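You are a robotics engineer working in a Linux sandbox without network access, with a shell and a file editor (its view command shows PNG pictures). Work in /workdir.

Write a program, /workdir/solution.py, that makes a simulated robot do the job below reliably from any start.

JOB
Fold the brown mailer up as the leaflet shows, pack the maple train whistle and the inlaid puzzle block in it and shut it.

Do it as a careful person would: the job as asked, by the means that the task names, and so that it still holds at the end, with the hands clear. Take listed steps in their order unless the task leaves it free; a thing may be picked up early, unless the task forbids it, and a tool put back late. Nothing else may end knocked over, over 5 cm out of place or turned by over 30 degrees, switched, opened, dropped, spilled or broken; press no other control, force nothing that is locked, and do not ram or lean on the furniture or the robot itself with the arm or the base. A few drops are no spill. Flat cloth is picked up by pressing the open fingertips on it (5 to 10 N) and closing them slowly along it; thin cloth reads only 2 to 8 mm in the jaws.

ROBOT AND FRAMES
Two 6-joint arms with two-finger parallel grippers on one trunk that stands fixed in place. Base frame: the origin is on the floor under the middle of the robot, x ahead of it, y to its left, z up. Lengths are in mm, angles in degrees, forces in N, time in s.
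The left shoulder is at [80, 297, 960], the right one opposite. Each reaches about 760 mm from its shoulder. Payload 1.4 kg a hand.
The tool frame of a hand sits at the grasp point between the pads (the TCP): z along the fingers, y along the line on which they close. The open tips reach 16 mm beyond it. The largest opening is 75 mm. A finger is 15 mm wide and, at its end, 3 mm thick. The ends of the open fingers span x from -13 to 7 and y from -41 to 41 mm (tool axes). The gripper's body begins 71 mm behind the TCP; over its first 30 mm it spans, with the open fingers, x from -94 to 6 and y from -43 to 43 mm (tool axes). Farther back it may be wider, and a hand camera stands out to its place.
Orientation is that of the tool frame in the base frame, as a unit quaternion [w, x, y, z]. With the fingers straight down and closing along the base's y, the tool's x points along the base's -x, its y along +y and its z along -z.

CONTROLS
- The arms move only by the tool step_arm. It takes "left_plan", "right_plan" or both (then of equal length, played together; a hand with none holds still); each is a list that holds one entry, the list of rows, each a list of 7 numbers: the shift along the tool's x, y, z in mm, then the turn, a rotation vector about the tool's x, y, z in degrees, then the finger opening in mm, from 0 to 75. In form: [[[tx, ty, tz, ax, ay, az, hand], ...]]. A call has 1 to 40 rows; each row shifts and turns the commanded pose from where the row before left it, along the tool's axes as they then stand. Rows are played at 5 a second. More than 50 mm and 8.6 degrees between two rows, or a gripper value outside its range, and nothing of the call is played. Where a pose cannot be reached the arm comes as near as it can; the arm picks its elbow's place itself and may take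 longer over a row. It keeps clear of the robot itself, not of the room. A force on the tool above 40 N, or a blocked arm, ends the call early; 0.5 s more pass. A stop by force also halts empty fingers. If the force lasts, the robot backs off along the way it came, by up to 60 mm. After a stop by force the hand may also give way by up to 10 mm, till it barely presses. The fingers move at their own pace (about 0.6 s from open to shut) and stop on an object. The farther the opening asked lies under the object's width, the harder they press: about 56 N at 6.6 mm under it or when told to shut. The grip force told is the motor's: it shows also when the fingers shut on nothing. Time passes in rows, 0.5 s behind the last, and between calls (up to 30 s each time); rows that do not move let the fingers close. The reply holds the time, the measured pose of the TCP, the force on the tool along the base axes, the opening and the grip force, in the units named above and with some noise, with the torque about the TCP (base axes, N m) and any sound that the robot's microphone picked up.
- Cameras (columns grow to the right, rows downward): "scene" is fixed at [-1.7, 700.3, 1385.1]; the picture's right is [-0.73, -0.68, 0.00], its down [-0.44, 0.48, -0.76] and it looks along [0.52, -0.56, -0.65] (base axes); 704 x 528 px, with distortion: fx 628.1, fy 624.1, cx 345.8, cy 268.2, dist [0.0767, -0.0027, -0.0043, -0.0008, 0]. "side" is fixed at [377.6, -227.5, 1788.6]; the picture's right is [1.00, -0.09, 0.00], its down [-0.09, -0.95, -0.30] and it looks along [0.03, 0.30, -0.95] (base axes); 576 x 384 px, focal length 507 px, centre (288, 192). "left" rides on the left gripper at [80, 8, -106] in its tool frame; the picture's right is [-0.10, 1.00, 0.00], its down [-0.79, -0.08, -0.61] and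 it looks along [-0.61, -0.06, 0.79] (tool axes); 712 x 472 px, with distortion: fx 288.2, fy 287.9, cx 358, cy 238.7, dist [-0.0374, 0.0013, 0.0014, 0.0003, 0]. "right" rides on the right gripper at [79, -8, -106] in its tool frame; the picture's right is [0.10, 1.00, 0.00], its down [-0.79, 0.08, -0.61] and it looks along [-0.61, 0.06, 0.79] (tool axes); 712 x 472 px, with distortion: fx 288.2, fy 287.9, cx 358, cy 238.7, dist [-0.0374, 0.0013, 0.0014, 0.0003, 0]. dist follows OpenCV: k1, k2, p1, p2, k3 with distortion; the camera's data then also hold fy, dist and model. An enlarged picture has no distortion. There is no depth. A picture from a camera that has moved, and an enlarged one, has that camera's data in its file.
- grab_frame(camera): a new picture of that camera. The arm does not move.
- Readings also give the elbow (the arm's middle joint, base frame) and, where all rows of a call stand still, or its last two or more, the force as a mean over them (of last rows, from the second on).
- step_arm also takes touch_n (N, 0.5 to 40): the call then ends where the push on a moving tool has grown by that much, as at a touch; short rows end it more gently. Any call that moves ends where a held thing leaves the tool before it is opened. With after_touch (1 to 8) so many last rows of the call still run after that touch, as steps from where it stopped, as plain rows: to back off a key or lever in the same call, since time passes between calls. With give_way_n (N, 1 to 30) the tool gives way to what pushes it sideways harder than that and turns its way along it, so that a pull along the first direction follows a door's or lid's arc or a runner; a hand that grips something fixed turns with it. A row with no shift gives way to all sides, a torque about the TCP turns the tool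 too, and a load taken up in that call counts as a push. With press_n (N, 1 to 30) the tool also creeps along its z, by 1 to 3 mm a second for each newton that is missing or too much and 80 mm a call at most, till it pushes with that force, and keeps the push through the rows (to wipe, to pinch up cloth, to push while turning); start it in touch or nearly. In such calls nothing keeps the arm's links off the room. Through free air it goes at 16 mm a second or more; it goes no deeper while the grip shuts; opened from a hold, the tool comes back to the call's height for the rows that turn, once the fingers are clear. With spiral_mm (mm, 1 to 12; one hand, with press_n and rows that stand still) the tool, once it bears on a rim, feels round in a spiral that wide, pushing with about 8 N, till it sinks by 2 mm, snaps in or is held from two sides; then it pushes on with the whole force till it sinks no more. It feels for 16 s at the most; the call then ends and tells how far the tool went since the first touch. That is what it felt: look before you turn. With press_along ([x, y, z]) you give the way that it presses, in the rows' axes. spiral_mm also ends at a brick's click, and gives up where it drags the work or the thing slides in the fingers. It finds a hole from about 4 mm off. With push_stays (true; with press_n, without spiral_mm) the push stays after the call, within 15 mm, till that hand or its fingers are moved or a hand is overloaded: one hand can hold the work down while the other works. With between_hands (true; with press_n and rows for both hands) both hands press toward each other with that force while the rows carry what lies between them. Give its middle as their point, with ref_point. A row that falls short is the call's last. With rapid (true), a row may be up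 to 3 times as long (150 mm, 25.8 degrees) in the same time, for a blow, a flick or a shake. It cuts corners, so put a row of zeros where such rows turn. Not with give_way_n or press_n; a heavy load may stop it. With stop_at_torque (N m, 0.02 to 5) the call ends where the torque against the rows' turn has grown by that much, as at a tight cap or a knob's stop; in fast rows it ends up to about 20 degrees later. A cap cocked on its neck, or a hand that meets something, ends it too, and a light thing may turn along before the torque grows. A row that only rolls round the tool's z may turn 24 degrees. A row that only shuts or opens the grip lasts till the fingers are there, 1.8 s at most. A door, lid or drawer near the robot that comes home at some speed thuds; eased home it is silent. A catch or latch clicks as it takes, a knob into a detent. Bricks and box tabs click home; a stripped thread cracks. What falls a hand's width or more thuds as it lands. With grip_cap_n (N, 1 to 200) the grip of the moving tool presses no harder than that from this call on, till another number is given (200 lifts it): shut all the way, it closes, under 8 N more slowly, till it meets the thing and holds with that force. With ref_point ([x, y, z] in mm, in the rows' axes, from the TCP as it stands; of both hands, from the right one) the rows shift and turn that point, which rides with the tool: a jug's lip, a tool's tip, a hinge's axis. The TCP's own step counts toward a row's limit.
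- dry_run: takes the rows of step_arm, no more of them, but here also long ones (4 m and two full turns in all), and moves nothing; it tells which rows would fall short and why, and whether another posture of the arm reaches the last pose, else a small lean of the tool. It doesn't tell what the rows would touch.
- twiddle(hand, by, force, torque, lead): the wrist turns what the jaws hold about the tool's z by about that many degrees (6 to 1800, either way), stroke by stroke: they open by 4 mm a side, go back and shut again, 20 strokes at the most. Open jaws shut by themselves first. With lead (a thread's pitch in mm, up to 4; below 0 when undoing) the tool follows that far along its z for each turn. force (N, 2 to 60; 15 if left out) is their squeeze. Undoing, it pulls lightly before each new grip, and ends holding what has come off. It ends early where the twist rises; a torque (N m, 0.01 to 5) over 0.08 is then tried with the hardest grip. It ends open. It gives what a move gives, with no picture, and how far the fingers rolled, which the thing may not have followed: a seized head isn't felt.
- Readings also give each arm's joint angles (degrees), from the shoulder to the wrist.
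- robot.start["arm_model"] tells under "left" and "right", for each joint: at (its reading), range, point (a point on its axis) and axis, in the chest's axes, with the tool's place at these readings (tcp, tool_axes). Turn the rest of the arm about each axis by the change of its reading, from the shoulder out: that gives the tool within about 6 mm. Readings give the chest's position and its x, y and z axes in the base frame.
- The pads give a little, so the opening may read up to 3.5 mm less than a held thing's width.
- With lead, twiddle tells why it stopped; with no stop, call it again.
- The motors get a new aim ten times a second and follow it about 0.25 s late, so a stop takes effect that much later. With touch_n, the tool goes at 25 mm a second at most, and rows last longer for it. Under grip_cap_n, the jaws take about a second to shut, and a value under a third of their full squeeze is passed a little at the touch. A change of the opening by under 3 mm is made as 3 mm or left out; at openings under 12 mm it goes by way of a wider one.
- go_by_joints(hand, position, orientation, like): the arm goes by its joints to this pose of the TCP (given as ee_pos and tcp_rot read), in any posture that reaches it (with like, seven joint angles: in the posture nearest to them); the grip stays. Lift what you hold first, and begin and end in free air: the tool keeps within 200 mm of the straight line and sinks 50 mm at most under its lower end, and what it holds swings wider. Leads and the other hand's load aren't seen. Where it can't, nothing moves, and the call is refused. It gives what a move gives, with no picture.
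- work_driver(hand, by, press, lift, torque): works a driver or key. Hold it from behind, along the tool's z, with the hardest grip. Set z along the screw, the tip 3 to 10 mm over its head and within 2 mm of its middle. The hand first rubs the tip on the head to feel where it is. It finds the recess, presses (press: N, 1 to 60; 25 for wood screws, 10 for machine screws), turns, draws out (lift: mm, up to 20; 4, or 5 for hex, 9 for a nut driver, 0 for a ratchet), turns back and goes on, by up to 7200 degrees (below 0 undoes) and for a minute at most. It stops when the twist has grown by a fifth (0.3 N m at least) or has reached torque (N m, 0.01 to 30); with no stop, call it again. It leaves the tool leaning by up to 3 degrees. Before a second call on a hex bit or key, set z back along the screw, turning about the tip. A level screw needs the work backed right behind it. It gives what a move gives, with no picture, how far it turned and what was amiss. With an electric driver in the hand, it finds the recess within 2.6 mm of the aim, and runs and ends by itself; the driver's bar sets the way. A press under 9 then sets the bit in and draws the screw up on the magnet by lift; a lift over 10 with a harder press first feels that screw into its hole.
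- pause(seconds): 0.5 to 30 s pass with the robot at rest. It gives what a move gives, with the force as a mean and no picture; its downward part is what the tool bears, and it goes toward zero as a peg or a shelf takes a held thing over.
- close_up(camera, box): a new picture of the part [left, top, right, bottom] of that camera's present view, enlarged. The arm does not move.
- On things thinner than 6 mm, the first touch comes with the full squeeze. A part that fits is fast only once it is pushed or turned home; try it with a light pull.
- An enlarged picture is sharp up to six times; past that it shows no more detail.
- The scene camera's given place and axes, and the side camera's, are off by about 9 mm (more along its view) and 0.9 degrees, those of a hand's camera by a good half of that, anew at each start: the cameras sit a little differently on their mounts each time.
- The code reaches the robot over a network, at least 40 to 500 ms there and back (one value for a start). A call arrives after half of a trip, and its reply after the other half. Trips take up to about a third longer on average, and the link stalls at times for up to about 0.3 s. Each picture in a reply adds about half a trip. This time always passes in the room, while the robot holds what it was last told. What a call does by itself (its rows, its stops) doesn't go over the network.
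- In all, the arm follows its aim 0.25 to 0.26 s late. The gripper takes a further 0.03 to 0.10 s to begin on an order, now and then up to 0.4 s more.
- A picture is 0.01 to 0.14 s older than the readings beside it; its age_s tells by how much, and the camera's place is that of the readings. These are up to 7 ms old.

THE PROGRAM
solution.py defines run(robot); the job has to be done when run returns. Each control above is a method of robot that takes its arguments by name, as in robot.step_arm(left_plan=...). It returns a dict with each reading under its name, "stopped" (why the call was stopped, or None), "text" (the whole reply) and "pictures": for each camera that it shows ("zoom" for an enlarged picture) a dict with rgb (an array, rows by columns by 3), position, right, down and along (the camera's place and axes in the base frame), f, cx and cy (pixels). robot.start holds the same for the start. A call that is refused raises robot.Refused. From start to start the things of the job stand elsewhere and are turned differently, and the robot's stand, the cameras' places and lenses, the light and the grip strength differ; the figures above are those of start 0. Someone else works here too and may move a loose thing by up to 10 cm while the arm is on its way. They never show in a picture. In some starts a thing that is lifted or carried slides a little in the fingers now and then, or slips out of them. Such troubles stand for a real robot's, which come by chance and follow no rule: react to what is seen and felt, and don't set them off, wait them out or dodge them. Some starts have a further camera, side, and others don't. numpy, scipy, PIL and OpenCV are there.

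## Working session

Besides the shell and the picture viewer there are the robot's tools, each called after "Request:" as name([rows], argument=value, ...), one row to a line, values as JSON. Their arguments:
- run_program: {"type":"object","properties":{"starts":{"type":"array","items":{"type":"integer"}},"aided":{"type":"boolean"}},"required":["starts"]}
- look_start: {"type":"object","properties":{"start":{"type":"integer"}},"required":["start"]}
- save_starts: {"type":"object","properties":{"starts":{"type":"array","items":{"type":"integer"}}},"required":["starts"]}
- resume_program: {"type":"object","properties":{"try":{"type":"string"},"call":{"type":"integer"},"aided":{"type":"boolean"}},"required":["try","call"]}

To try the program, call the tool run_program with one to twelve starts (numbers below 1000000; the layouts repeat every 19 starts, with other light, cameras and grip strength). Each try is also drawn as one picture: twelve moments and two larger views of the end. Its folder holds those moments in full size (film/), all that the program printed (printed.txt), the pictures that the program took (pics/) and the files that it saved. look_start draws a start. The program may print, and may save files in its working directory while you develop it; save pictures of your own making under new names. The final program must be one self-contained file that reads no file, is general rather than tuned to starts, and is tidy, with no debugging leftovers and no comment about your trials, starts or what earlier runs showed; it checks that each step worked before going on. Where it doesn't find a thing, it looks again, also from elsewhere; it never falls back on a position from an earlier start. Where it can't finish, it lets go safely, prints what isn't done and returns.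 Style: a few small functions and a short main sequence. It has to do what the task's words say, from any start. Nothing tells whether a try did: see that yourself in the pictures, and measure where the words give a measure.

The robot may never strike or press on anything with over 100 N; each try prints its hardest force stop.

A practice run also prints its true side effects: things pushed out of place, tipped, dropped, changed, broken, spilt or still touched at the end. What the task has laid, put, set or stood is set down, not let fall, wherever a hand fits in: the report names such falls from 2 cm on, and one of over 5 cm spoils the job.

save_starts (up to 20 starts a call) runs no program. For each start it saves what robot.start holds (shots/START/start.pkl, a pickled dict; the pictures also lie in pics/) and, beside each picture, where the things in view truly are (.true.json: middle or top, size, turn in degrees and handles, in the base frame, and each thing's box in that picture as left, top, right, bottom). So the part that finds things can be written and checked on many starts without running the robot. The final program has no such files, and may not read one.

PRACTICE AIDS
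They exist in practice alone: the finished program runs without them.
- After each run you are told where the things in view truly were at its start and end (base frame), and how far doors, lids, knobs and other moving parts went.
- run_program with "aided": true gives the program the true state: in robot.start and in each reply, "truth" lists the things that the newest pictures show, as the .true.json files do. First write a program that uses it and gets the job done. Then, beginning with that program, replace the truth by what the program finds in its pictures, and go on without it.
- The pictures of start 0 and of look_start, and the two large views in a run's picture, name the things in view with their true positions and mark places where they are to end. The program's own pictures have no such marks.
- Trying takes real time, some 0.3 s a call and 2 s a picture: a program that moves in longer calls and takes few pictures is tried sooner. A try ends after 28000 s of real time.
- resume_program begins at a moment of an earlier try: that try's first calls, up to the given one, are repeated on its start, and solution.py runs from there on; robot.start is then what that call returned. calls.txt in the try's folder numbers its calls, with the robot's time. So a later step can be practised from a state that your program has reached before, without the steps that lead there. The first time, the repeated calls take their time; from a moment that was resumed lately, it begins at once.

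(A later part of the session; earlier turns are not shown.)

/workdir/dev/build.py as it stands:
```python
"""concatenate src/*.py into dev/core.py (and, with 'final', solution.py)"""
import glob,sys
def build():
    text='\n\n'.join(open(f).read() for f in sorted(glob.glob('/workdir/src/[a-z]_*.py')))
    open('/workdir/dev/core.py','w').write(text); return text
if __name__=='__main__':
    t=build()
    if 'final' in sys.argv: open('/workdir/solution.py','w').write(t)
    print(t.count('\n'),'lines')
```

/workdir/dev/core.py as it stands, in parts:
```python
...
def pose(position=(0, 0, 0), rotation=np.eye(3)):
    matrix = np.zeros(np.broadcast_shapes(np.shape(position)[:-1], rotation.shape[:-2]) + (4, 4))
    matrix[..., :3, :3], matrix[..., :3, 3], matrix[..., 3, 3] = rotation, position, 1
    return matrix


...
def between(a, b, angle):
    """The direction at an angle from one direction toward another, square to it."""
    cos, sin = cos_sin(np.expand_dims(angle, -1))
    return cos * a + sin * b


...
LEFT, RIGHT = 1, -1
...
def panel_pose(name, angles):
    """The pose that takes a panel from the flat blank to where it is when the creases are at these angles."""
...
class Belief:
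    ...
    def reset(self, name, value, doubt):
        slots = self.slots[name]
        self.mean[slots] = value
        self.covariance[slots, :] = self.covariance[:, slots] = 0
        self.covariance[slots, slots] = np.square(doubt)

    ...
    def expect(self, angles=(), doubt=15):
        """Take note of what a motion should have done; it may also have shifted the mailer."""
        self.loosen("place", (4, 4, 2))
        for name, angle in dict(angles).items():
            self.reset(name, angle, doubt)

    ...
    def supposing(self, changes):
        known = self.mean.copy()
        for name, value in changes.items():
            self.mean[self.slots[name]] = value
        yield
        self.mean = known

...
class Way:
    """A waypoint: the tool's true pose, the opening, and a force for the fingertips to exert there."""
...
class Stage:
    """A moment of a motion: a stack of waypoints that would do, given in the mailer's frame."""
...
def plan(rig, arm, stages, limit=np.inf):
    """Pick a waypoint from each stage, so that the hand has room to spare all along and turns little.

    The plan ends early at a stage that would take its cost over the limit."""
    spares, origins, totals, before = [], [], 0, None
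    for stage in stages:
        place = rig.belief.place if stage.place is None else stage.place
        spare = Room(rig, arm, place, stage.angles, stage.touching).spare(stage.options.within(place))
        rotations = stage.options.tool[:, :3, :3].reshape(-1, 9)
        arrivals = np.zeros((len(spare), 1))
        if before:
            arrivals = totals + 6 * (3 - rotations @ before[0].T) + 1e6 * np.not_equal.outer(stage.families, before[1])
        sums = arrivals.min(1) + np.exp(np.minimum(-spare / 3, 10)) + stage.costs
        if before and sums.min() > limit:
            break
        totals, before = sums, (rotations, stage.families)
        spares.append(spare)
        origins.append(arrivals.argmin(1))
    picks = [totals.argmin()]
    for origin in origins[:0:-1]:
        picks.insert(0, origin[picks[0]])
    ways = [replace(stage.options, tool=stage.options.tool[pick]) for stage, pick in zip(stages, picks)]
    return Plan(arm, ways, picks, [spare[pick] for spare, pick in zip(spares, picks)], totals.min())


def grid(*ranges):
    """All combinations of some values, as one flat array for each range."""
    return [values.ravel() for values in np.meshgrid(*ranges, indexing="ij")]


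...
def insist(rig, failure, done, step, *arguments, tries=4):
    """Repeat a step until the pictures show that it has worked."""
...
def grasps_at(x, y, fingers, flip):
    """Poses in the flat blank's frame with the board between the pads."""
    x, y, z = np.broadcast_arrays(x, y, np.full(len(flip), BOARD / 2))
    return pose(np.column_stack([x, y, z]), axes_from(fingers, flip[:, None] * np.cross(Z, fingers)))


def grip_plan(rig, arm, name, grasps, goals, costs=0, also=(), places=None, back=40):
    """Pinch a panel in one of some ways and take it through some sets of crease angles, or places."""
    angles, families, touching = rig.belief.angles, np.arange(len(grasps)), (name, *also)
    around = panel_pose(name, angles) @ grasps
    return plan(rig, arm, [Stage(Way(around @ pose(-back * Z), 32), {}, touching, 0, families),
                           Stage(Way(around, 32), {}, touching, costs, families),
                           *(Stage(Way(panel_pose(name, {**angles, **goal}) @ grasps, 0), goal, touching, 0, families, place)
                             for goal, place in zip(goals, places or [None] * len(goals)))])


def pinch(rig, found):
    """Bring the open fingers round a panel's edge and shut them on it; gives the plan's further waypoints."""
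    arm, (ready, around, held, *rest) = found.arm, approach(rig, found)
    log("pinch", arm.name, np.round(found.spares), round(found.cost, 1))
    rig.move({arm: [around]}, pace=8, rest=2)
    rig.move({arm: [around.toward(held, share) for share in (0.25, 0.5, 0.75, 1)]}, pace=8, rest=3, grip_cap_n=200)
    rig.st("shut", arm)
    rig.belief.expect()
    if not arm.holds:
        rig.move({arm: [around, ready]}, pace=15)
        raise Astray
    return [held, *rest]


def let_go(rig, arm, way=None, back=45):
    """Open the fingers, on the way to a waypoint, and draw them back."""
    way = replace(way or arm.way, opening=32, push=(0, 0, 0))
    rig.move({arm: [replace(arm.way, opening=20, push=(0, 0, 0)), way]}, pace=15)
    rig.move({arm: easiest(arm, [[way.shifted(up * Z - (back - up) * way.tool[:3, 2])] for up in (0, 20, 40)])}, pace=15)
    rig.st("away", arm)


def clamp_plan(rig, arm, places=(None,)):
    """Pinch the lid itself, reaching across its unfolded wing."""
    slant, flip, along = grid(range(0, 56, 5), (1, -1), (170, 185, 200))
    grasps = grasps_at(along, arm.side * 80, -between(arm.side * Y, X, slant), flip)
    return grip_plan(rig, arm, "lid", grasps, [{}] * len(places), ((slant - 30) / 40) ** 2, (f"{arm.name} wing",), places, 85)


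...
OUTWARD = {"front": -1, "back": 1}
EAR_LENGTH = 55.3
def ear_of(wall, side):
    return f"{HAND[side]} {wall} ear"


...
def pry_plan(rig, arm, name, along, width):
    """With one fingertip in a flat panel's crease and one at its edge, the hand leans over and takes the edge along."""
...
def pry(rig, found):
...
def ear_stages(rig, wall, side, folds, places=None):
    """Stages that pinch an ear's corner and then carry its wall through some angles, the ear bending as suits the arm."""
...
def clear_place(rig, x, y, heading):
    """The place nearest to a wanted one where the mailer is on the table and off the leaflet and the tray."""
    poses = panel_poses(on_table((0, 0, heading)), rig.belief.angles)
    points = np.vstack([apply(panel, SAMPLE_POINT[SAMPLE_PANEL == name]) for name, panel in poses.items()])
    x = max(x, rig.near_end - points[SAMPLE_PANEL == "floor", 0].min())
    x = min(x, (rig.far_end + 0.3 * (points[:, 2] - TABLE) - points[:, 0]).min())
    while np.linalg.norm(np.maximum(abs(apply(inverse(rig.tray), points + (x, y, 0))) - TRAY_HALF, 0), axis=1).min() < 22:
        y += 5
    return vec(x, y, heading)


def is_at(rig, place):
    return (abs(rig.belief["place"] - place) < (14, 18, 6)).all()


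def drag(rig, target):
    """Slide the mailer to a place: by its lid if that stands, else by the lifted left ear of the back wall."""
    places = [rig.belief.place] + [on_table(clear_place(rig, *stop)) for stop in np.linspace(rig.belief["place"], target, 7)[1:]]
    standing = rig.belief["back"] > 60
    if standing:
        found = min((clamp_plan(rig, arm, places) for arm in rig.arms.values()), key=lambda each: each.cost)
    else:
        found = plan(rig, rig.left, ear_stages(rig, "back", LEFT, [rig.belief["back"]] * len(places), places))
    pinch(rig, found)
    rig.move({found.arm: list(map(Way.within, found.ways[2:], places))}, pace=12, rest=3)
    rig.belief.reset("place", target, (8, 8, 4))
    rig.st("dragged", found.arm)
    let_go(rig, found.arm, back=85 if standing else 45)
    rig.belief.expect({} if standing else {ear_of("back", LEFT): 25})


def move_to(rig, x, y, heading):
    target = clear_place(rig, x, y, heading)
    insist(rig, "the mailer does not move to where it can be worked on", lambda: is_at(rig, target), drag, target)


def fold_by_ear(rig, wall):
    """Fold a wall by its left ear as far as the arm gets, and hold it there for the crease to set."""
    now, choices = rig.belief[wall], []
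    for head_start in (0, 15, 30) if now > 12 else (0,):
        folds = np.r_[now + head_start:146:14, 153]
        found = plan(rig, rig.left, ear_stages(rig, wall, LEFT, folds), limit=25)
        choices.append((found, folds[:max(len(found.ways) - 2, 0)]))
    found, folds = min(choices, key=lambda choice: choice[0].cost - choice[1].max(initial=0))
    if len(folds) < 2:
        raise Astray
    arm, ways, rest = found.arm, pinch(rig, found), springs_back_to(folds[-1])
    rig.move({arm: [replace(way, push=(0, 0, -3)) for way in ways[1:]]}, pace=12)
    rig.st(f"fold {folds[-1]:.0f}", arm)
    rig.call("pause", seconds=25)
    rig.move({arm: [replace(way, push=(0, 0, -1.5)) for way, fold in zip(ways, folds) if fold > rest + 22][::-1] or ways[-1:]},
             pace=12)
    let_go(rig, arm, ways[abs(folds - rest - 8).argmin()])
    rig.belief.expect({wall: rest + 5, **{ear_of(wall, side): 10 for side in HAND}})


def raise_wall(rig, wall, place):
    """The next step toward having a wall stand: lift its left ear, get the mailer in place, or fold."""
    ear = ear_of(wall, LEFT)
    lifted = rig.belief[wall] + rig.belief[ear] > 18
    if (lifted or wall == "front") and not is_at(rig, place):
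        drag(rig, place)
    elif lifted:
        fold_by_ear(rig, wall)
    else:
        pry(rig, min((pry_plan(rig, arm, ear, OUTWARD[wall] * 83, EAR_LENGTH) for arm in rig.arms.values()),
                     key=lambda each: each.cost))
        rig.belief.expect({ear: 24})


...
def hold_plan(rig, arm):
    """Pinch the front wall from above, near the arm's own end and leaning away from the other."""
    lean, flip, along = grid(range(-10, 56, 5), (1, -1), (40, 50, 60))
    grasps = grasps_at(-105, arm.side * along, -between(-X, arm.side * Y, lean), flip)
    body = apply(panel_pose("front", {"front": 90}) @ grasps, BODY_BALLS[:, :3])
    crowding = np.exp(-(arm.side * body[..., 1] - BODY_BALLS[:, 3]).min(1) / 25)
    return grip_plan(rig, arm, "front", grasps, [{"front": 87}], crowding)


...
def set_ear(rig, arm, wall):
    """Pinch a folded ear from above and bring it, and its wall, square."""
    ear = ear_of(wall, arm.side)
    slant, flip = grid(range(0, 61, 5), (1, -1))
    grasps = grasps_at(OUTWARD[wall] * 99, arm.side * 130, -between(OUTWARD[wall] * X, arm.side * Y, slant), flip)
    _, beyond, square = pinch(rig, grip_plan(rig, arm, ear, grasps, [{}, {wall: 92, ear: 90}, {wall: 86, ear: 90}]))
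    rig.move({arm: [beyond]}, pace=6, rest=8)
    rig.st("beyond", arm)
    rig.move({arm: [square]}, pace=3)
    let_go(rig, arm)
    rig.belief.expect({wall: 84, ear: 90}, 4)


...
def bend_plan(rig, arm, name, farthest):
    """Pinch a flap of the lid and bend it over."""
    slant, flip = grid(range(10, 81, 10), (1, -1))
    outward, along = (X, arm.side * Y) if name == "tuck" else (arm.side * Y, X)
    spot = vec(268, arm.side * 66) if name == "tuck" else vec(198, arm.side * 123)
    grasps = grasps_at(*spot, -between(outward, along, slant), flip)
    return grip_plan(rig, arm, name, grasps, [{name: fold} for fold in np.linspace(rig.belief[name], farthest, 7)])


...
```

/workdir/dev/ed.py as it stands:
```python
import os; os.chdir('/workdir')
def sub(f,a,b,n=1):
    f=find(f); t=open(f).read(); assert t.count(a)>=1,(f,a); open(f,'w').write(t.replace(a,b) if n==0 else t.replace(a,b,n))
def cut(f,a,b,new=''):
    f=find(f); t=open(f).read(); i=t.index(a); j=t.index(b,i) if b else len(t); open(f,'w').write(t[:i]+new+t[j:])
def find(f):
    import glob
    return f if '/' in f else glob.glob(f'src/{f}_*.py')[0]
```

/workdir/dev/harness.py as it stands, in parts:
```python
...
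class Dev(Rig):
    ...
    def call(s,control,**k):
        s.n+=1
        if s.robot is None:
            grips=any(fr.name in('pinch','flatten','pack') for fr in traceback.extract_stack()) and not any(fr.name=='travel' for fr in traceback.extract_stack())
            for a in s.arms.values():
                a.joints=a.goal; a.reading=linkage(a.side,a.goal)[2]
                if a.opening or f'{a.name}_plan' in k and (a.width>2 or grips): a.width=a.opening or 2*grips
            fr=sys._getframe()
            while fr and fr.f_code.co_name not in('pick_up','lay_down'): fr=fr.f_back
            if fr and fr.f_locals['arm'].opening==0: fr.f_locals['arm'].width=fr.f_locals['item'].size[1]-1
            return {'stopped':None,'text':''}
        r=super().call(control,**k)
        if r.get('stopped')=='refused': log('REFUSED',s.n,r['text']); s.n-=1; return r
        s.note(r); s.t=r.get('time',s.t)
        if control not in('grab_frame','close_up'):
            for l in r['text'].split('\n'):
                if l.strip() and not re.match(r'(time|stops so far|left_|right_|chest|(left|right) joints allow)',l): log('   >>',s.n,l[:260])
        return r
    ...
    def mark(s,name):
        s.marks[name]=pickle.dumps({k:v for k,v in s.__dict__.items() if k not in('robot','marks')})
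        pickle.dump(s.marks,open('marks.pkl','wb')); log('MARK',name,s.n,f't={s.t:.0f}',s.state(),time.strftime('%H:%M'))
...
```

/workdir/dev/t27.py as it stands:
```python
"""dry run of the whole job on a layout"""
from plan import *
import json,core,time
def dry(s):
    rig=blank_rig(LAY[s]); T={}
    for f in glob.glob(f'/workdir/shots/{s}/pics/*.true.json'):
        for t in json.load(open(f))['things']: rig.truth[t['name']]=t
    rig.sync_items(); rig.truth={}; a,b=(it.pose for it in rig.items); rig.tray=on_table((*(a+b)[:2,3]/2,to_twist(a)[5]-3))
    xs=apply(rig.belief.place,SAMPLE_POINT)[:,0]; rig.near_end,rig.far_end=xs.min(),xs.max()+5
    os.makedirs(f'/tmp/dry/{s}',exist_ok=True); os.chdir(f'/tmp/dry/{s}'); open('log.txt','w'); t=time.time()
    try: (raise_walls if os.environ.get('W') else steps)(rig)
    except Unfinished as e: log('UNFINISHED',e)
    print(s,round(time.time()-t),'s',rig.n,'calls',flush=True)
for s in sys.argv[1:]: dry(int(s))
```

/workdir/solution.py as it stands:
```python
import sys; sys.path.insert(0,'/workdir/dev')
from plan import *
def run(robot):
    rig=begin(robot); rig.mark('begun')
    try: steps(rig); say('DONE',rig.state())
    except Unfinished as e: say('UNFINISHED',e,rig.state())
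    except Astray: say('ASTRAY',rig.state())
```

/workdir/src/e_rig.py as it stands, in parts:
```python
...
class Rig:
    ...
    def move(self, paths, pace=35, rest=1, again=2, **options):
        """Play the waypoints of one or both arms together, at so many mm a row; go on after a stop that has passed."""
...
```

```bash
cd /workdir/dev; cat > /tmp/e3.py <<'E'
from ed import *
cut('g','def drag(rig, target):','def move_to','''def is_lifted(rig, wall):
    return rig.belief[wall] + rig.belief[ear_of(wall, LEFT)] > 18


def lift_ear(rig, wall):
    ear = ear_of(wall, LEFT)
    pry(rig, min((pry_plan(rig, arm, ear, OUTWARD[wall] * 83, EAR_LENGTH) for arm in rig.arms.values()),
                 key=lambda each: each.cost))
    rig.belief.expect({ear: 24})


def drag(rig, target):
    """Slide the mailer toward a place: by its lid if that stands, else by a left ear, which has to be lifted first."""
    stops = [rig.belief["place"]] + [clear_place(rig, *stop) for stop in np.linspace(rig.belief["place"], target, 7)[1:]]
    places, choices = list(map(on_table, stops)), []
    if rig.belief["back"] > 60:
        choices = [(clamp_plan(rig, arm, places, limit=20), None) for arm in rig.arms.values()]
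    else:
        for wall in OUTWARD:
            with rig.belief.supposing({} if is_lifted(rig, wall) else {ear_of(wall, LEFT): 24}):
                stages = ear_stages(rig, wall, LEFT, [rig.belief[wall]] * len(places), places)
                choices.append((plan(rig, rig.left, stages, limit=30), wall))
    found, wall = min(choices, key=lambda choice: choice[0].cost - 10 * len(choice[0].ways) + 18 * (choice[1] == "front"))
    if len(found.ways) < 4:
        raise Astray
    if wall and not is_lifted(rig, wall):
        return lift_ear(rig, wall)
    pinch(rig, found)
    rig.move({found.arm: list(map(Way.within, found.ways[2:], places))}, pace=12, rest=3)
    rig.belief.reset("place", stops[len(found.ways) - 3], (8, 8, 4))
    rig.st("dragged", found.arm)
    let_go(rig, found.arm, back=45 if wall else 85)
    rig.belief.expect({ear_of(wall, LEFT): 25} if wall else {})


''')
cut('g','def raise_wall(rig, wall, place):',None,'''def folding_place(rig, wall):
    """Where the left hand can follow a wall's ear all the way round; the leaflet may leave little room for the lid."""
    if wall == "front":
        return clear_place(rig, 410, 160, -22)
    x = clear_place(rig, np.clip(rig.far_end - 295, 320, 390), 230, 14)[0]
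    return clear_place(rig, x, np.clip(rig.belief["place"][1], 200, 260), np.interp(x, (305, 340, 390), (5, 18, 27)))


def raise_wall(rig, wall):
    """The next step toward having a wall stand: get the mailer in place, lift the wall's left ear, or fold."""
    place = folding_place(rig, wall)
    if not is_at(rig, place):
        drag(rig, place)
    elif not is_lifted(rig, wall):
        lift_ear(rig, wall)
    else:
        fold_by_ear(rig, wall)


def raise_walls(rig):
    insist(rig, "the back wall does not stand", lambda: rig.belief["back"] > 82, raise_wall, "back", tries=14)
    rig.mark("back")
    insist(rig, "the front wall does not stand", lambda: rig.belief["front"] > 66, raise_wall, "front", tries=10)
''')
sub('g','ear_stages(rig, wall, LEFT, folds), limit=25)','ear_stages(rig, wall, LEFT, folds), limit=25 if now < 12 and wall == "back" else 32)')
sub('f','also=(), places=None, back=40):','also=(), places=None, back=40, limit=np.inf):')
sub('f','''for goal, place in zip(goals, places or [None] * len(goals)))])''','''for goal, place in zip(goals, places or [None] * len(goals)))], limit)''')
sub('f','def clamp_plan(rig, arm, places=(None,)):','def clamp_plan(rig, arm, places=(None,), limit=np.inf):')
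sub('f','(f"{arm.name} wing",), places, 85)','(f"{arm.name} wing",), places, 85, limit)')
sub('f','        if before and sums.min() > limit:','        if sums.min() > limit and before:')
E
python3 - < /tmp/e3.py; python3 build.py; cat > dw.sh <<'E'
for i in $*; do echo -n "$i: "; grep -E "^pry|^pinch|fold |dragged|!!|UNF" /tmp/dry/$i/log.txt | awk '/^pry/{printf "pry-%s c%.0f, ",substr($2,1,1),$NF} /^pinch/{printf "%s c%.0f ",substr($2,1,1),$NF} /fold /{printf "f%s, ",$3} /dragged/{printf "D, "} /!!|UNF/{printf "%s; ",$0}'; echo; done | cut -c1-230
E
export OMP_NUM_THREADS=1 OPENBLAS_NUM_THREADS=1; (W=1 python3 t27.py 0 1 2 3 4 5 6 7 8 9 >/dev/null & W=1 python3 t27.py 10 11 12 13 14 15 16 17 18 > /dev/null; wait); bash dw.sh $(seq 0 18)
```

```text
1604 lines
0: pry-l c5, l c4 D, l c16 f70, l c8 f153, r c0 D, pry-l c5, l c26 f140, 
1: pry-l c5, l c0 D, l c7 f70, l c7 f153, r c0 D, pry-l c5, l c26 f140, 
2: pry-l c5, l c0 D, l c10 f70, l c7 f153, r c9 D, pry-l c5, l c26 f140, 
3: pry-l c8, l c0 D, l c8 f70, l c7 f153, l c6 D, !! reach 58 (-27, 0, 'left', [-15.0, 74.0, 14.0, 114.0, 62.0, 57.0]); r c0 D, pry-l c5, l c25 !! reach 91 (-2, 9, 'left', [-17.0, 66.0, 66.0, 89.0, 69.0, 92.0]); f140, !! reach 93 
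4: pry-l c5, l c15 f70, l c8 f153, r c0 D, pry-l c5, l c26 f140, !! reach 72 (-1, 0, 'left', [-21.0, 64.0, 66.0, 88.0, 56.0, 27.0]); 
5: pry-l c5, l c15 D, l c6 f70, l c7 f153, l c3 D, !! reach 58 (-27, 0, 'left', [-11.0, 72.0, 14.0, 114.0, 60.0, 60.0]); r c0 D, pry-l c5, l c26 f140, 
6: pry-l c6, l c0 D, l c6 f70, l c6 f153, l c3 D, !! reach 58 (-27, 0, 'left', [-12.0, 72.0, 14.0, 114.0, 60.0, 61.0]); r c0 D, pry-l c5, l c26 f140, 
7: pry-l c5, l c0 D, l c23 f84, l c1 D, l c5 f153, r c0 D, pry-l c5, l c26 f140, 
8: pry-l c5, l c0 D, l c12 f70, l c7 f153, r c0 D, pry-l c5, l c28 f140, !! reach 84 (-5, 0, 'left', [-24.0, 67.0, 60.0, 92.0, 58.0, 24.0]); 
9: pry-l c6, l c0 D, l c6 f70, l c6 f153, l c3 D, !! reach 58 (-27, 0, 'left', [-12.0, 72.0, 14.0, 114.0, 60.0, 61.0]); r c0 D, pry-l c5, l c26 f140, 
10: pry-l c8, l c0 D, l c6 f70, l c7 f153, l c3 D, !! reach 58 (-27, 0, 'left', [-12.0, 72.0, 14.0, 114.0, 60.0, 61.0]); r c0 D, pry-l c5, l c26 f140, 
11: pry-l c6, l c0 D, l c6 f70, l c7 f153, r c1 D, pry-l c5, l c26 f140, 
12: pry-l c5, l c3 D, l c6 f70, l c7 f153, r c6 D, pry-l c5, l c29 f140, !! reach 84 (-2, 0, 'left', [-27.0, 66.0, 64.0, 89.0, 56.0, 26.0]); 
13: pry-l c5, l c0 D, l c12 f70, l c3 D, l c6 f153, r c0 D, pry-l c5, l c26 f140, !! reach 95 (-1, 0, 'left', [-21.0, 64.0, 66.0, 88.0, 56.0, 27.0]); 
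14: pry-l c5, l c0 D, l c10 f70, l c7 f153, r c0 D, pry-l c5, l c26 f140, 
15: pry-l c10, l c0 D, l c6 f70, l c6 f153, l c3 D, !! reach 58 (-27, 0, 'left', [-12.0, 72.0, 14.0, 114.0, 60.0, 61.0]); r c0 D, pry-l c5, l c26 f140, 
16: pry-l c6, l c0 D, l c8 f70, l c7 f153, r c0 D, pry-l c5, l c26 f140, 
17: pry-l c5, l c28 D, pry-l c6, l c10 f70, l c7 f153, l c4 D, !! reach 69 (-27, 0, 'left', [-12.0, 72.0, 14.0, 114.0, 61.0, 60.0]); r c0 D, l c25 f140, 
18: pry-l c5, l c3 D, l c22 f84, l c2 D, l c5 f153, r c0 D, pry-l c5, l c26 f140, 
```

```bash
cd /workdir/dev; cat > /tmp/e4.py <<'E'
from ed import *
cut('f','def grip_plan(','def pinch(','''def grip_stages(rig, name, grasps, goals, costs=0, also=(), back=40):
    """Stages that pinch a panel in one of some ways and take it through some sets of crease angles."""
    angles, families, touching = rig.belief.angles, np.arange(len(grasps)), (name, *also)
    around = panel_pose(name, angles) @ grasps
    return [Stage(Way(around @ pose(-back * Z), 32), {}, touching, 0, families),
            Stage(Way(around, 32), {}, touching, costs, families),
            *(Stage(Way(panel_pose(name, {**angles, **goal}) @ grasps, 0), goal, touching, 0, families) for goal in goals)]


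''')
cut('f','def clamp_plan(',None,'''def clamp_plan(rig, arm, places=(), limit=np.inf):
    """Pinch the lid itself, reaching across its unfolded wing; at each of some places the hand has to get off it again."""
    slant, flip, along = grid(range(0, 56, 5), (1, -1), (170, 185, 200))
    grasps = grasps_at(along, arm.side * 80, -between(arm.side * Y, X, slant), flip)
    ready, around, held = grip_stages(rig, "lid", grasps, [{}], ((slant - 30) / 40) ** 2, (f"{arm.name} wing",), 85)
    found = plan(rig, arm, [ready, around, held, *(replace(stage, place=place) for place in places for stage in (held, ready))], limit)
    return replace(found, ways=found.ways[:2] + found.ways[2:3] * ((len(found.ways) - 1) // 2))
''')
sub('g','clamp_plan(rig, arm, places, limit=20)','clamp_plan(rig, arm, places[1:], limit=20)')
sub('h','return grip_plan(rig, arm, "front", grasps, [{"front": 87}], crowding)','return plan(rig, arm, grip_stages(rig, "front", grasps, [{"front": 87}], crowding))')
sub('h','''    _, beyond, square = pinch(rig, grip_plan(rig, arm, ear, grasps, [{}, {wall: 92, ear: 90}, {wall: 86, ear: 90}]))
''','''    stages = grip_stages(rig, ear, grasps, [{}, {wall: 92, ear: 90}, {wall: 86, ear: 90}])
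    _, beyond, square = pinch(rig, plan(rig, arm, stages))
''')
sub('j','''    return grip_plan(rig, arm, name, grasps, [{name: fold} for fold in np.linspace(rig.belief[name], farthest, 7)])
''','''    return plan(rig, arm, grip_stages(rig, name, grasps, [{name: fold} for fold in np.linspace(rig.belief[name], farthest, 7)]))
''')
sub('g','clear_place(rig, 410, 160, -22)','clear_place(rig, 420, 170, -16)')
sub('g','np.clip(rig.far_end - 295, 320, 390)','np.clip(rig.far_end - 295, 320, 365)')
sub('g','rig.near_end - points[','rig.near_end - 20 - points[')
E
python3 - < /tmp/e4.py; python3 build.py; export OMP_NUM_THREADS=1 OPENBLAS_NUM_THREADS=1; (W=1 python3 t27.py 0 2 3 5 6 7 8  >/dev/null & W=1 python3 t27.py 10  12 13  15  17 18 > /dev/null; wait); bash dw.sh 0 2 3 5 6 7 8 10 12 13 15 17 18; (python3 t27.py 8 & python3 t27.py 17; wait); for i in 8 17; do sed -n '/MARK walls/,$p' /tmp/dry/$i/log.txt | grep -E "^pinch|^ear|^side|^rim|^pack|^flat|^close|^back|!!|UNF|latch room -|---" | cut -c1-150 | sed -E 's/\[[^]]*\]//' | tr '\n' ';' | sed -E 's/([0-9])\.[0-9]+/\1/g'; echo; done
```

```text
1606 lines
0: pry-l c5, l c4 D, l c16 f70, l c8 f153, r c0 D, pry-l c5, l c25 f140, !! reach 83 (-2, 0, 'left', [-23.0, 65.0, 65.0, 89.0, 57.0, 26.0]); 
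2: pry-l c5, l c0 D, l c10 f70, l c7 f153, r c2 D, pry-l c5, l c23 !! reach 80 (-2, 9, 'left', [-18.0, 68.0, 66.0, 89.0, 65.0, 91.0]); f140, !! reach 82 (-2, 0, 'left', [-18.0, 68.0, 66.0, 89.0, 65.0, 91.0]); 
3: pry-l c8, l c0 D, l c9 f70, l c7 f153, r c3 D, pry-l c5, l c25 f140, !! reach 84 (-3, 0, 'left', [-24.0, 66.0, 63.0, 90.0, 58.0, 25.0]); 
5: pry-l c5, l c15 D, l c6 f70, l c7 f153, r c6 D, pry-l c5, l c23 !! reach 80 (-2, 9, 'left', [-18.0, 68.0, 66.0, 89.0, 65.0, 91.0]); f140, !! reach 82 (-2, 0, 'left', [-18.0, 68.0, 66.0, 89.0, 65.0, 91.0]); 
6: pry-l c6, l c0 D, l c6 f70, l c7 f153, r c6 D, pry-l c5, l c23 !! reach 80 (-2, 9, 'left', [-18.0, 68.0, 66.0, 89.0, 65.0, 91.0]); f140, !! reach 82 (-2, 0, 'left', [-18.0, 68.0, 66.0, 89.0, 65.0, 91.0]); 
7: pry-l c5, l c0 D, l c23 f84, l c1 D, l c5 f153, r c0 D, pry-l c5, l c23 !! reach 91 (-2, 9, 'left', [-18.0, 68.0, 66.0, 89.0, 65.0, 91.0]); f140, !! reach 93 (-2, 0, 'left', [-18.0, 68.0, 66.0, 89.0, 65.0, 91.0]); 
8: pry-l c5, l c0 D, l c12 f70, l c7 f153, r c0 D, pry-l c5, l c27 f140, !! reach 84 (-5, 0, 'left', [-29.0, 67.0, 61.0, 92.0, 57.0, 25.0]); 
10: pry-l c8, l c0 D, l c7 f70, l c7 f153, !! reach 54 (-1, 0, 'right', [24.0, 68.0, 66.0, -45.0, 2.0, 4.0]); r c16 D, pry-l c5, l c23 !! reach 80 (-2, 9, 'left', [-18.0, 68.0, 66.0, 89.0, 65.0, 91.0]); f140, !! reach 82 (-2, 0, '
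12: pry-l c5, l c3 D, l c6 f70, l c7 f153, r c5 D, pry-l c5, l c25 f140, !! reach 84 (-3, 0, 'left', [-24.0, 66.0, 63.0, 90.0, 58.0, 25.0]); 
13: pry-l c5, l c0 D, l c12 f70, l c3 D, l c6 f153, r c0 D, pry-l c5, l c26 f140, 
15: pry-l c10, l c0 D, l c6 f70, l c7 f153, r c6 D, pry-l c5, l c23 !! reach 80 (-2, 9, 'left', [-18.0, 68.0, 66.0, 89.0, 65.0, 91.0]); f140, !! reach 82 (-2, 0, 'left', [-18.0, 68.0, 66.0, 89.0, 65.0, 91.0]); 
17: pry-l c5, l c28 D, pry-l c5, l c11 f70, l c7 f153, r c3 D, l c23 !! reach 80 (-2, 9, 'left', [-18.0, 68.0, 66.0, 89.0, 65.0, 91.0]); f140, !! reach 82 (-2, 0, 'left', [-18.0, 68.0, 66.0, 89.0, 65.0, 91.0]); 
18: pry-l c5, l c3 D, l c22 f84, l c2 D, l c5 f153, r c0 D, pry-l c5, l c23 !! reach 91 (-2, 9, 'left', [-18.0, 68.0, 66.0, 89.0, 65.0, 91.0]); f140, !! reach 93 (-2, 0, 'left', [-18.0, 68.0, 66.0, 89.0, 65.0, 91.0]); 
17 23 s 189 calls
8 24 s 189 calls
--- drag ;pinch right  0;--- fold_ear right front;--- take_hold left;pinch left  1;ear  5;--- fold_ear right back;ear  4;--- fold_ear left front;--- take_hold right;--- take_hold right;pinch right  0;ear  2;--- fold_ear left back;ear  4;--- fold_side left;side  3;--- fold_side left;side  3;--- fold_side left;side  3;UNFINISHED the left side wall does not stay folded;
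--- drag ;pinch right  0;--- fold_ear right front;--- take_hold left;pinch left  0;ear  5;--- fold_ear right back;ear  3;--- fold_ear left front;--- take_hold right;--- take_hold right;pinch right  0;ear  2;--- fold_ear left back;ear  4;--- fold_side left;side  3;--- fold_side left;side  3;--- fold_side left;side  3;UNFINISHED the left side wall does not stay folded;
```

```bash
cd /workdir/dev; python3 - <<'E'
from ed import *
sub('g','clear_place(rig, 420, 170, -16)','clear_place(rig, 422, 175, -19)')
sub('dev/harness.py',"            fr=sys._getframe()\n","            if sys._getframe(3).f_code.co_name=='fold_side':\n                a=sys._getframe(3).f_locals['arm']; a.width=a.opening or 8\n            fr=sys._getframe()\n")
E
cd /workdir/dev; python3 build.py;  export OMP_NUM_THREADS=1 OPENBLAS_NUM_THREADS=1; (python3 t27.py 8 & python3 t27.py 17; wait); for i in 8 17; do sed -n '/MARK ears/,$p' /tmp/dry/$i/log.txt | grep -E "^pinch|^ear|^side|^rim|^pack|^flat|^close|^back|!!|UNF|latch room -|---" | cut -c1-150 | sed -E 's/\[[^]]*\]//' | tr '\n' ';' | sed -E 's/([0-9])\.[0-9]+/\1/g'; echo; done
```

```text
1606 lines
17 40 s 412 calls
8 40 s 411 calls
--- fold_side left;side  3;--- fold_side right;--- take_hold left;--- take_hold left;pinch left  0;side  6;latch room -13;--- drag ;pinch right  0;rim  2;rim  2;--- pack whistle;pack right  4;--- pack puzzle block;pack right  3;--- drag ;pinch right  0;pinch right  0;pinch left  5;flatten  4;pinch right  4;pinch right  2;flatten  2;close  5;back up  0;
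--- fold_side left;side  3;--- fold_side right;--- take_hold left;--- take_hold left;pinch left  0;side  3;latch room -2;--- drag ;pinch right  0;rim  2;rim  2;--- pack whistle;pack right  16;--- pack puzzle block;pack right  16;--- drag ;pinch right  0;pinch right  0;pinch left  4;flatten  1;pinch right  4;pinch right  2;flatten  3;close  5;back up  0;
```

Request:
run_program(starts=[38,41,43,44,45,46,48,50,51,53,55,56], aided=true)

```text
start 38: the program ran to its end; ended at 2454 s after 735 calls; force stops 0; side effects: none; picture: runs/062_start38/film.png
truly, at the start (base frame, mm): brown mailer middle [315.0, 253.0, 741.0], turned -114.0 degrees; maple train whistle middle [444.0, -148.0, 752.0], turned -48.0 degrees; brown mailer inside top [318.0, 251.0, 743.0], turned -114.0 degrees; inlaid puzzle block middle [511.0, -93.0, 752.0], turned -55.0 degrees; brown mailer front wall middle [234.0, 290.0, 741.0], turned to 0.0 degrees (shut 90.0, open 0.0); brown mailer back wall middle [395.0, 216.0, 741.0], turned to -0.0 degrees (shut 90.0, open 0.0); brown mailer left outer wall middle [368.0, 370.0, 741.0], turned to -0.0 degrees (shut 90.0, open 0.0); brown mailer right outer wall middle [262.0, 136.0, 741.0], turned to -0.0 degrees (shut 90.0, open 0.0); brown mailer left front ear middle [285.0, 399.0, 741.0], turned to -0.0 degrees (shut 90.0, open 0.0); brown mailer right front ear middle [185.0, 179.0, 741.0], turned to -0.0 degrees (shut 90.0, open 0.0); brown mailer left wall top middle [381.0, 400.0, 741.0], turned to 0.0 degrees (shut 90.0, open 0.0); brown mailer left back ear middle [444.0, 327.0, 741.0], turned to 0.0 degrees (shut 90.0, open 0.0); brown mailer right wall top middle [248.0, 107.0, 741.0], turned to 0.0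 degrees (shut 90.0, open 0.0); brown mailer right back ear middle [344.0, 107.0, 741.0], turned to 0.0 degrees (shut 90.0, open 0.0); brown mailer left inner wall middle [395.0, 429.0, 741.0], turned to 0.0 degrees (shut 90.0, open 0.0); brown mailer right inner wall middle [235.0, 77.0, 741.0], turned to 0.0 degrees (shut 90.0, open 0.0)
truly, at the end (base frame, mm): brown mailer middle [391.0, 83.0, 741.0], turned -92.0 degrees; maple train whistle middle [424.0, 80.0, 751.0], turned -92.0 degrees; brown mailer inside top [395.0, 83.0, 743.0], turned -92.0 degrees; inlaid puzzle block middle [371.0, 68.0, 751.0], turned -93.0 degrees; brown mailer left wall top middle [395.0, 178.0, 801.0], turned to 87.6 degrees (shut 90.0, open 0.0); brown mailer left front ear middle [362.0, 180.0, 770.0], turned to 89.5 degrees (shut 90.0, open 0.0); brown mailer left outer wall middle [395.0, 182.0, 771.0], turned to 89.5 degrees (shut 90.0, open 0.0); brown mailer left inner wall middle [395.0, 175.0, 772.0], turned to 91.7 degrees (shut 90.0, open 0.0); brown mailer left lid wing middle [395.0, 165.0, 777.0], turned to 103.2 degrees (shut 90.0, open 0.0); brown mailer left back ear middle [427.0, 177.0, 769.0], turned to 89.5 degrees (shut 90.0, open 0.0)
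truly, parts that move: brown mailer front wall turns from 90 (shut) to 0 (open) degrees: 0 at the start, -1.3 to 137.6 on the way, 89.6 at the end; brown mailer back wall turns from 90 (shut) to 0 (open) degrees: -0 at the start, -0.3 to 142.5 on the way, 90.8 at the end; brown mailer left outer wall turns from 90 (shut) to 0 (open) degrees: -0 at the start, -0 to 90.5 on the way, 89.5 at the end; brown mailer right outer wall turns from 90 (shut) to 0 (open) degrees: -0 at the start, -0 to 90.5 on the way, 89.5 at the end; brown mailer left front ear turns from 90 (shut) to 0 (open) degrees: -0 at the start, -35.2 to 153.5 on the way, 89.5 at the end; brown mailer right front ear turns from 90 (shut) to 0 (open) degrees: -0 at the start, -4.1 to 160.2 on the way, 89.5 at the end; brown mailer left wall top turns from 90 (shut) to 0 (open) degrees: 0 at the start, 0 to 90 on the way, 87.6 at the end; brown mailer left back ear turns from 90 (shut) to 0 (open) degrees: 0 at the start, -10.7 to 154.1 on the way, 89.5 at the end
DONE lid=91 tuck=88 LW=103 RW=101 | [391.  83.  -2.] z741 t0

start 41: the program ran to its end; ended at 2178 s after 670 calls; force stops 0; side effects: none; picture: runs/062_start41/film.png
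truly, at the start (base frame, mm): brown mailer middle [468.0, 237.0, 741.0], turned -53.0 degrees; maple train whistle middle [461.0, -93.0, 752.0], turned -146.0 degrees; brown mailer inside top [471.0, 239.0, 743.0], turned -53.0 degrees; inlaid puzzle block middle [506.0, -168.0, 752.0], turned -153.0 degrees; brown mailer left front ear middle [325.0, 280.0, 741.0], turned to -0.0 degrees (shut 90.0, open 0.0); brown mailer front wall middle [398.0, 183.0, 741.0], turned to 0.0 degrees (shut 90.0, open 0.0); brown mailer left outer wall middle [390.0, 339.0, 741.0], turned to -0.0 degrees (shut 90.0, open 0.0); brown mailer left wall top middle [370.0, 365.0, 741.0], turned to 0.0 degrees (shut 90.0, open 0.0); brown mailer left inner wall middle [351.0, 391.0, 741.0], turned to 0.0 degrees (shut 90.0, open 0.0); brown mailer left back ear middle [464.0, 386.0, 741.0], turned to 0.0 degrees (shut 90.0, open 0.0); brown mailer right front ear middle [472.0, 88.0, 741.0], turned to -0.0 degrees (shut 90.0, open 0.0); brown mailer back wall middle [539.0, 291.0, 741.0], turned to -0.0 degrees (shut 90.0, open 0.0); brown mailer right outer wall middle [546.0, 135.0, 741.0], turned to -0.0 degrees (shut 90.0, open 0.0); brown mailer right wall top middle [566.0, 109.0, 741.0], turned to 0.0 degrees (shut 90.0, open 0.0); brown mailer left lid wing middle [542.0, 431.0, 741.0], turned to 0.0 degrees (shut 90.0, open 0.0); brown mailer right back ear middle [611.0, 194.0, 741.0], turned to 0.0 degrees (shut 90.0, open 0.0)
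truly, at the end (base frame, mm): brown mailer middle [400.0, 93.0, 741.0], turned -89.0 degrees; maple train whistle middle [438.0, 88.0, 751.0], turned -89.0 degrees; brown mailer inside top [404.0, 93.0, 743.0], turned -89.0 degrees; inlaid puzzle block middle [383.0, 67.0, 751.0], turned -89.0 degrees; brown mailer left lid wing middle [398.0, 175.0, 821.0], turned to 103.1 degrees (shut 90.0, open 0.0); brown mailer left wall top middle [399.0, 188.0, 801.0], turned to 88.2 degrees (shut 90.0, open 0.0); brown mailer left front ear middle [367.0, 188.0, 769.0], turned to 89.5 degrees (shut 90.0, open 0.0); brown mailer left outer wall middle [399.0, 192.0, 771.0], turned to 89.5 degrees (shut 90.0, open 0.0); brown mailer left inner wall middle [399.0, 185.0, 772.0], turned to 91.1 degrees (shut 90.0, open 0.0); brown mailer tuck flap middle [344.0, 92.0, 865.0], turned to 55.4 degrees (shut 90.0, open 0.0); brown mailer left back ear middle [431.0, 189.0, 769.0], turned to 89.5 degrees (shut 90.0, open 0.0); brown mailer lid middle [413.0, 93.0, 836.0], turned to 50.0 degrees (shut 90.0, open 0.0)
truly, parts that move: brown mailer left front ear turns from 90 (shut) to 0 (open) degrees: -0 at the start, -33.2 to 156.3 on the way, 89.5 at the end; brown mailer front wall turns from 90 (shut) to 0 (open) degrees: 0 at the start, -0.1 to 137.1 on the way, 90.7 at the end; brown mailer left outer wall turns from 90 (shut) to 0 (open) degrees: -0 at the start, -0 to 90.5 on the way, 89.5 at the end; brown mailer left wall top turns from 90 (shut) to 0 (open) degrees: 0 at the start, 0 to 90.4 on the way, 88.2 at the end; brown mailer left inner wall turns from 90 (shut) to 0 (open) degrees: 0 at the start, 0 to 109.5 on the way, 91.1 at the end; brown mailer left back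 ear turns from 90 (shut) to 0 (open) degrees: 0 at the start, -27.4 to 152.7 on the way, 89.5 at the end; brown mailer right front ear turns from 90 (shut) to 0 (open) degrees: -0 at the start, -3.5 to 163.2 on the way, 89.7 at the end; brown mailer back wall turns from 90 (shut) to 0 (open) degrees: -0 at the start, -0.7 to 147.2 on the way, 91.2 at the end
DONE lid=50 tuck=55 LW=103 RW=103 | [400.  93.   1.] z741 t0

start 43: the program ran to its end; ended at 1123 s after 317 calls; force stops 0; side effects: toy mailer front is still touched; picture: runs/062_start43/film.png
truly, at the start (base frame, mm): brown mailer middle [389.0, 175.0, 741.0], turned -127.0 degrees; maple train whistle middle [487.0, -255.0, 752.0], turned -12.0 degrees; brown mailer inside top [392.0, 173.0, 743.0], turned -127.0 degrees; inlaid puzzle block middle [510.0, -171.0, 752.0], turned -19.0 degrees; brown mailer front wall middle [319.0, 228.0, 741.0], turned to 0.0 degrees (shut 90.0, open 0.0); brown mailer back wall middle [460.0, 122.0, 741.0], turned to -0.0 degrees (shut 90.0, open 0.0); brown mailer left outer wall middle [466.0, 277.0, 741.0], turned to -0.0 degrees (shut 90.0, open 0.0); brown mailer left front ear middle [392.0, 324.0, 741.0], turned to -0.0 degrees (shut 90.0, open 0.0); brown mailer left wall top middle [486.0, 303.0, 741.0], turned to 0.0 degrees (shut 90.0, open 0.0); brown mailer right outer wall middle [312.0, 73.0, 741.0], turned to -0.0 degrees (shut 90.0, open 0.0); brown mailer left back ear middle [532.0, 219.0, 741.0], turned to 0.0 degrees (shut 90.0, open 0.0); brown mailer right front ear middle [246.0, 131.0, 741.0], turned to -0.0 degrees (shut 90.0, open 0.0); brown mailer right back ear middle [385.0, 26.0, 741.0], turned to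 0.0 degrees (shut 90.0, open 0.0); brown mailer left inner wall middle [506.0, 329.0, 741.0], turned to 0.0 degrees (shut 90.0, open 0.0); brown mailer right wall top middle [292.0, 47.0, 741.0], turned to 0.0 degrees (shut 90.0, open 0.0); brown mailer lid middle [529.0, 69.0, 741.0], turned to -0.0 degrees (shut 90.0, open 0.0)
truly, at the end (base frame, mm): brown mailer middle [381.0, 200.0, 741.0], turned -88.0 degrees; maple train whistle middle [487.0, -255.0, 752.0], turned -12.0 degrees; brown mailer inside top [385.0, 200.0, 743.0], turned -88.0 degrees; inlaid puzzle block middle [510.0, -171.0, 752.0], turned -19.0 degrees; brown mailer left front ear middle [313.0, 318.0, 769.0], turned to -8.5 degrees (shut 90.0, open 0.0); brown mailer front wall middle [321.0, 198.0, 771.0], turned to 87.4 degrees (shut 90.0, open 0.0); brown mailer left outer wall middle [377.0, 328.0, 742.0], turned to 0.4 degrees (shut 90.0, open 0.0); brown mailer left wall top middle [376.0, 361.0, 742.0], turned to 0.0 degrees (shut 90.0, open 0.0); brown mailer back wall middle [451.0, 202.0, 769.0], turned to 69.7 degrees (shut 90.0, open 0.0); brown mailer left back ear middle [448.0, 323.0, 767.0], turned to -3.5 degrees (shut 90.0, open 0.0); brown mailer left inner wall middle [375.0, 393.0, 742.0], turned to 0.0 degrees (shut 90.0, open 0.0); brown mailer right front ear middle [349.0, 94.0, 771.0], turned to 67.8 degrees (shut 90.0, open 0.0); brown mailer left lid wing middle [478.0, 312.0, 851.0], turned to 0.3 degrees (shut 90.0, open 0.0); brown mailer lid middle [482.0, 203.0, 850.0], turned to -0.8 degrees (shut 90.0, open 0.0); brown mailer right outer wall middle [386.0, 72.0, 742.0], turned to -0.0 degrees (shut 90.0, open 0.0); brown mailer right back ear middle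 [459.0, 82.0, 766.0], turned to -10.8 degrees (shut 90.0, open 0.0)
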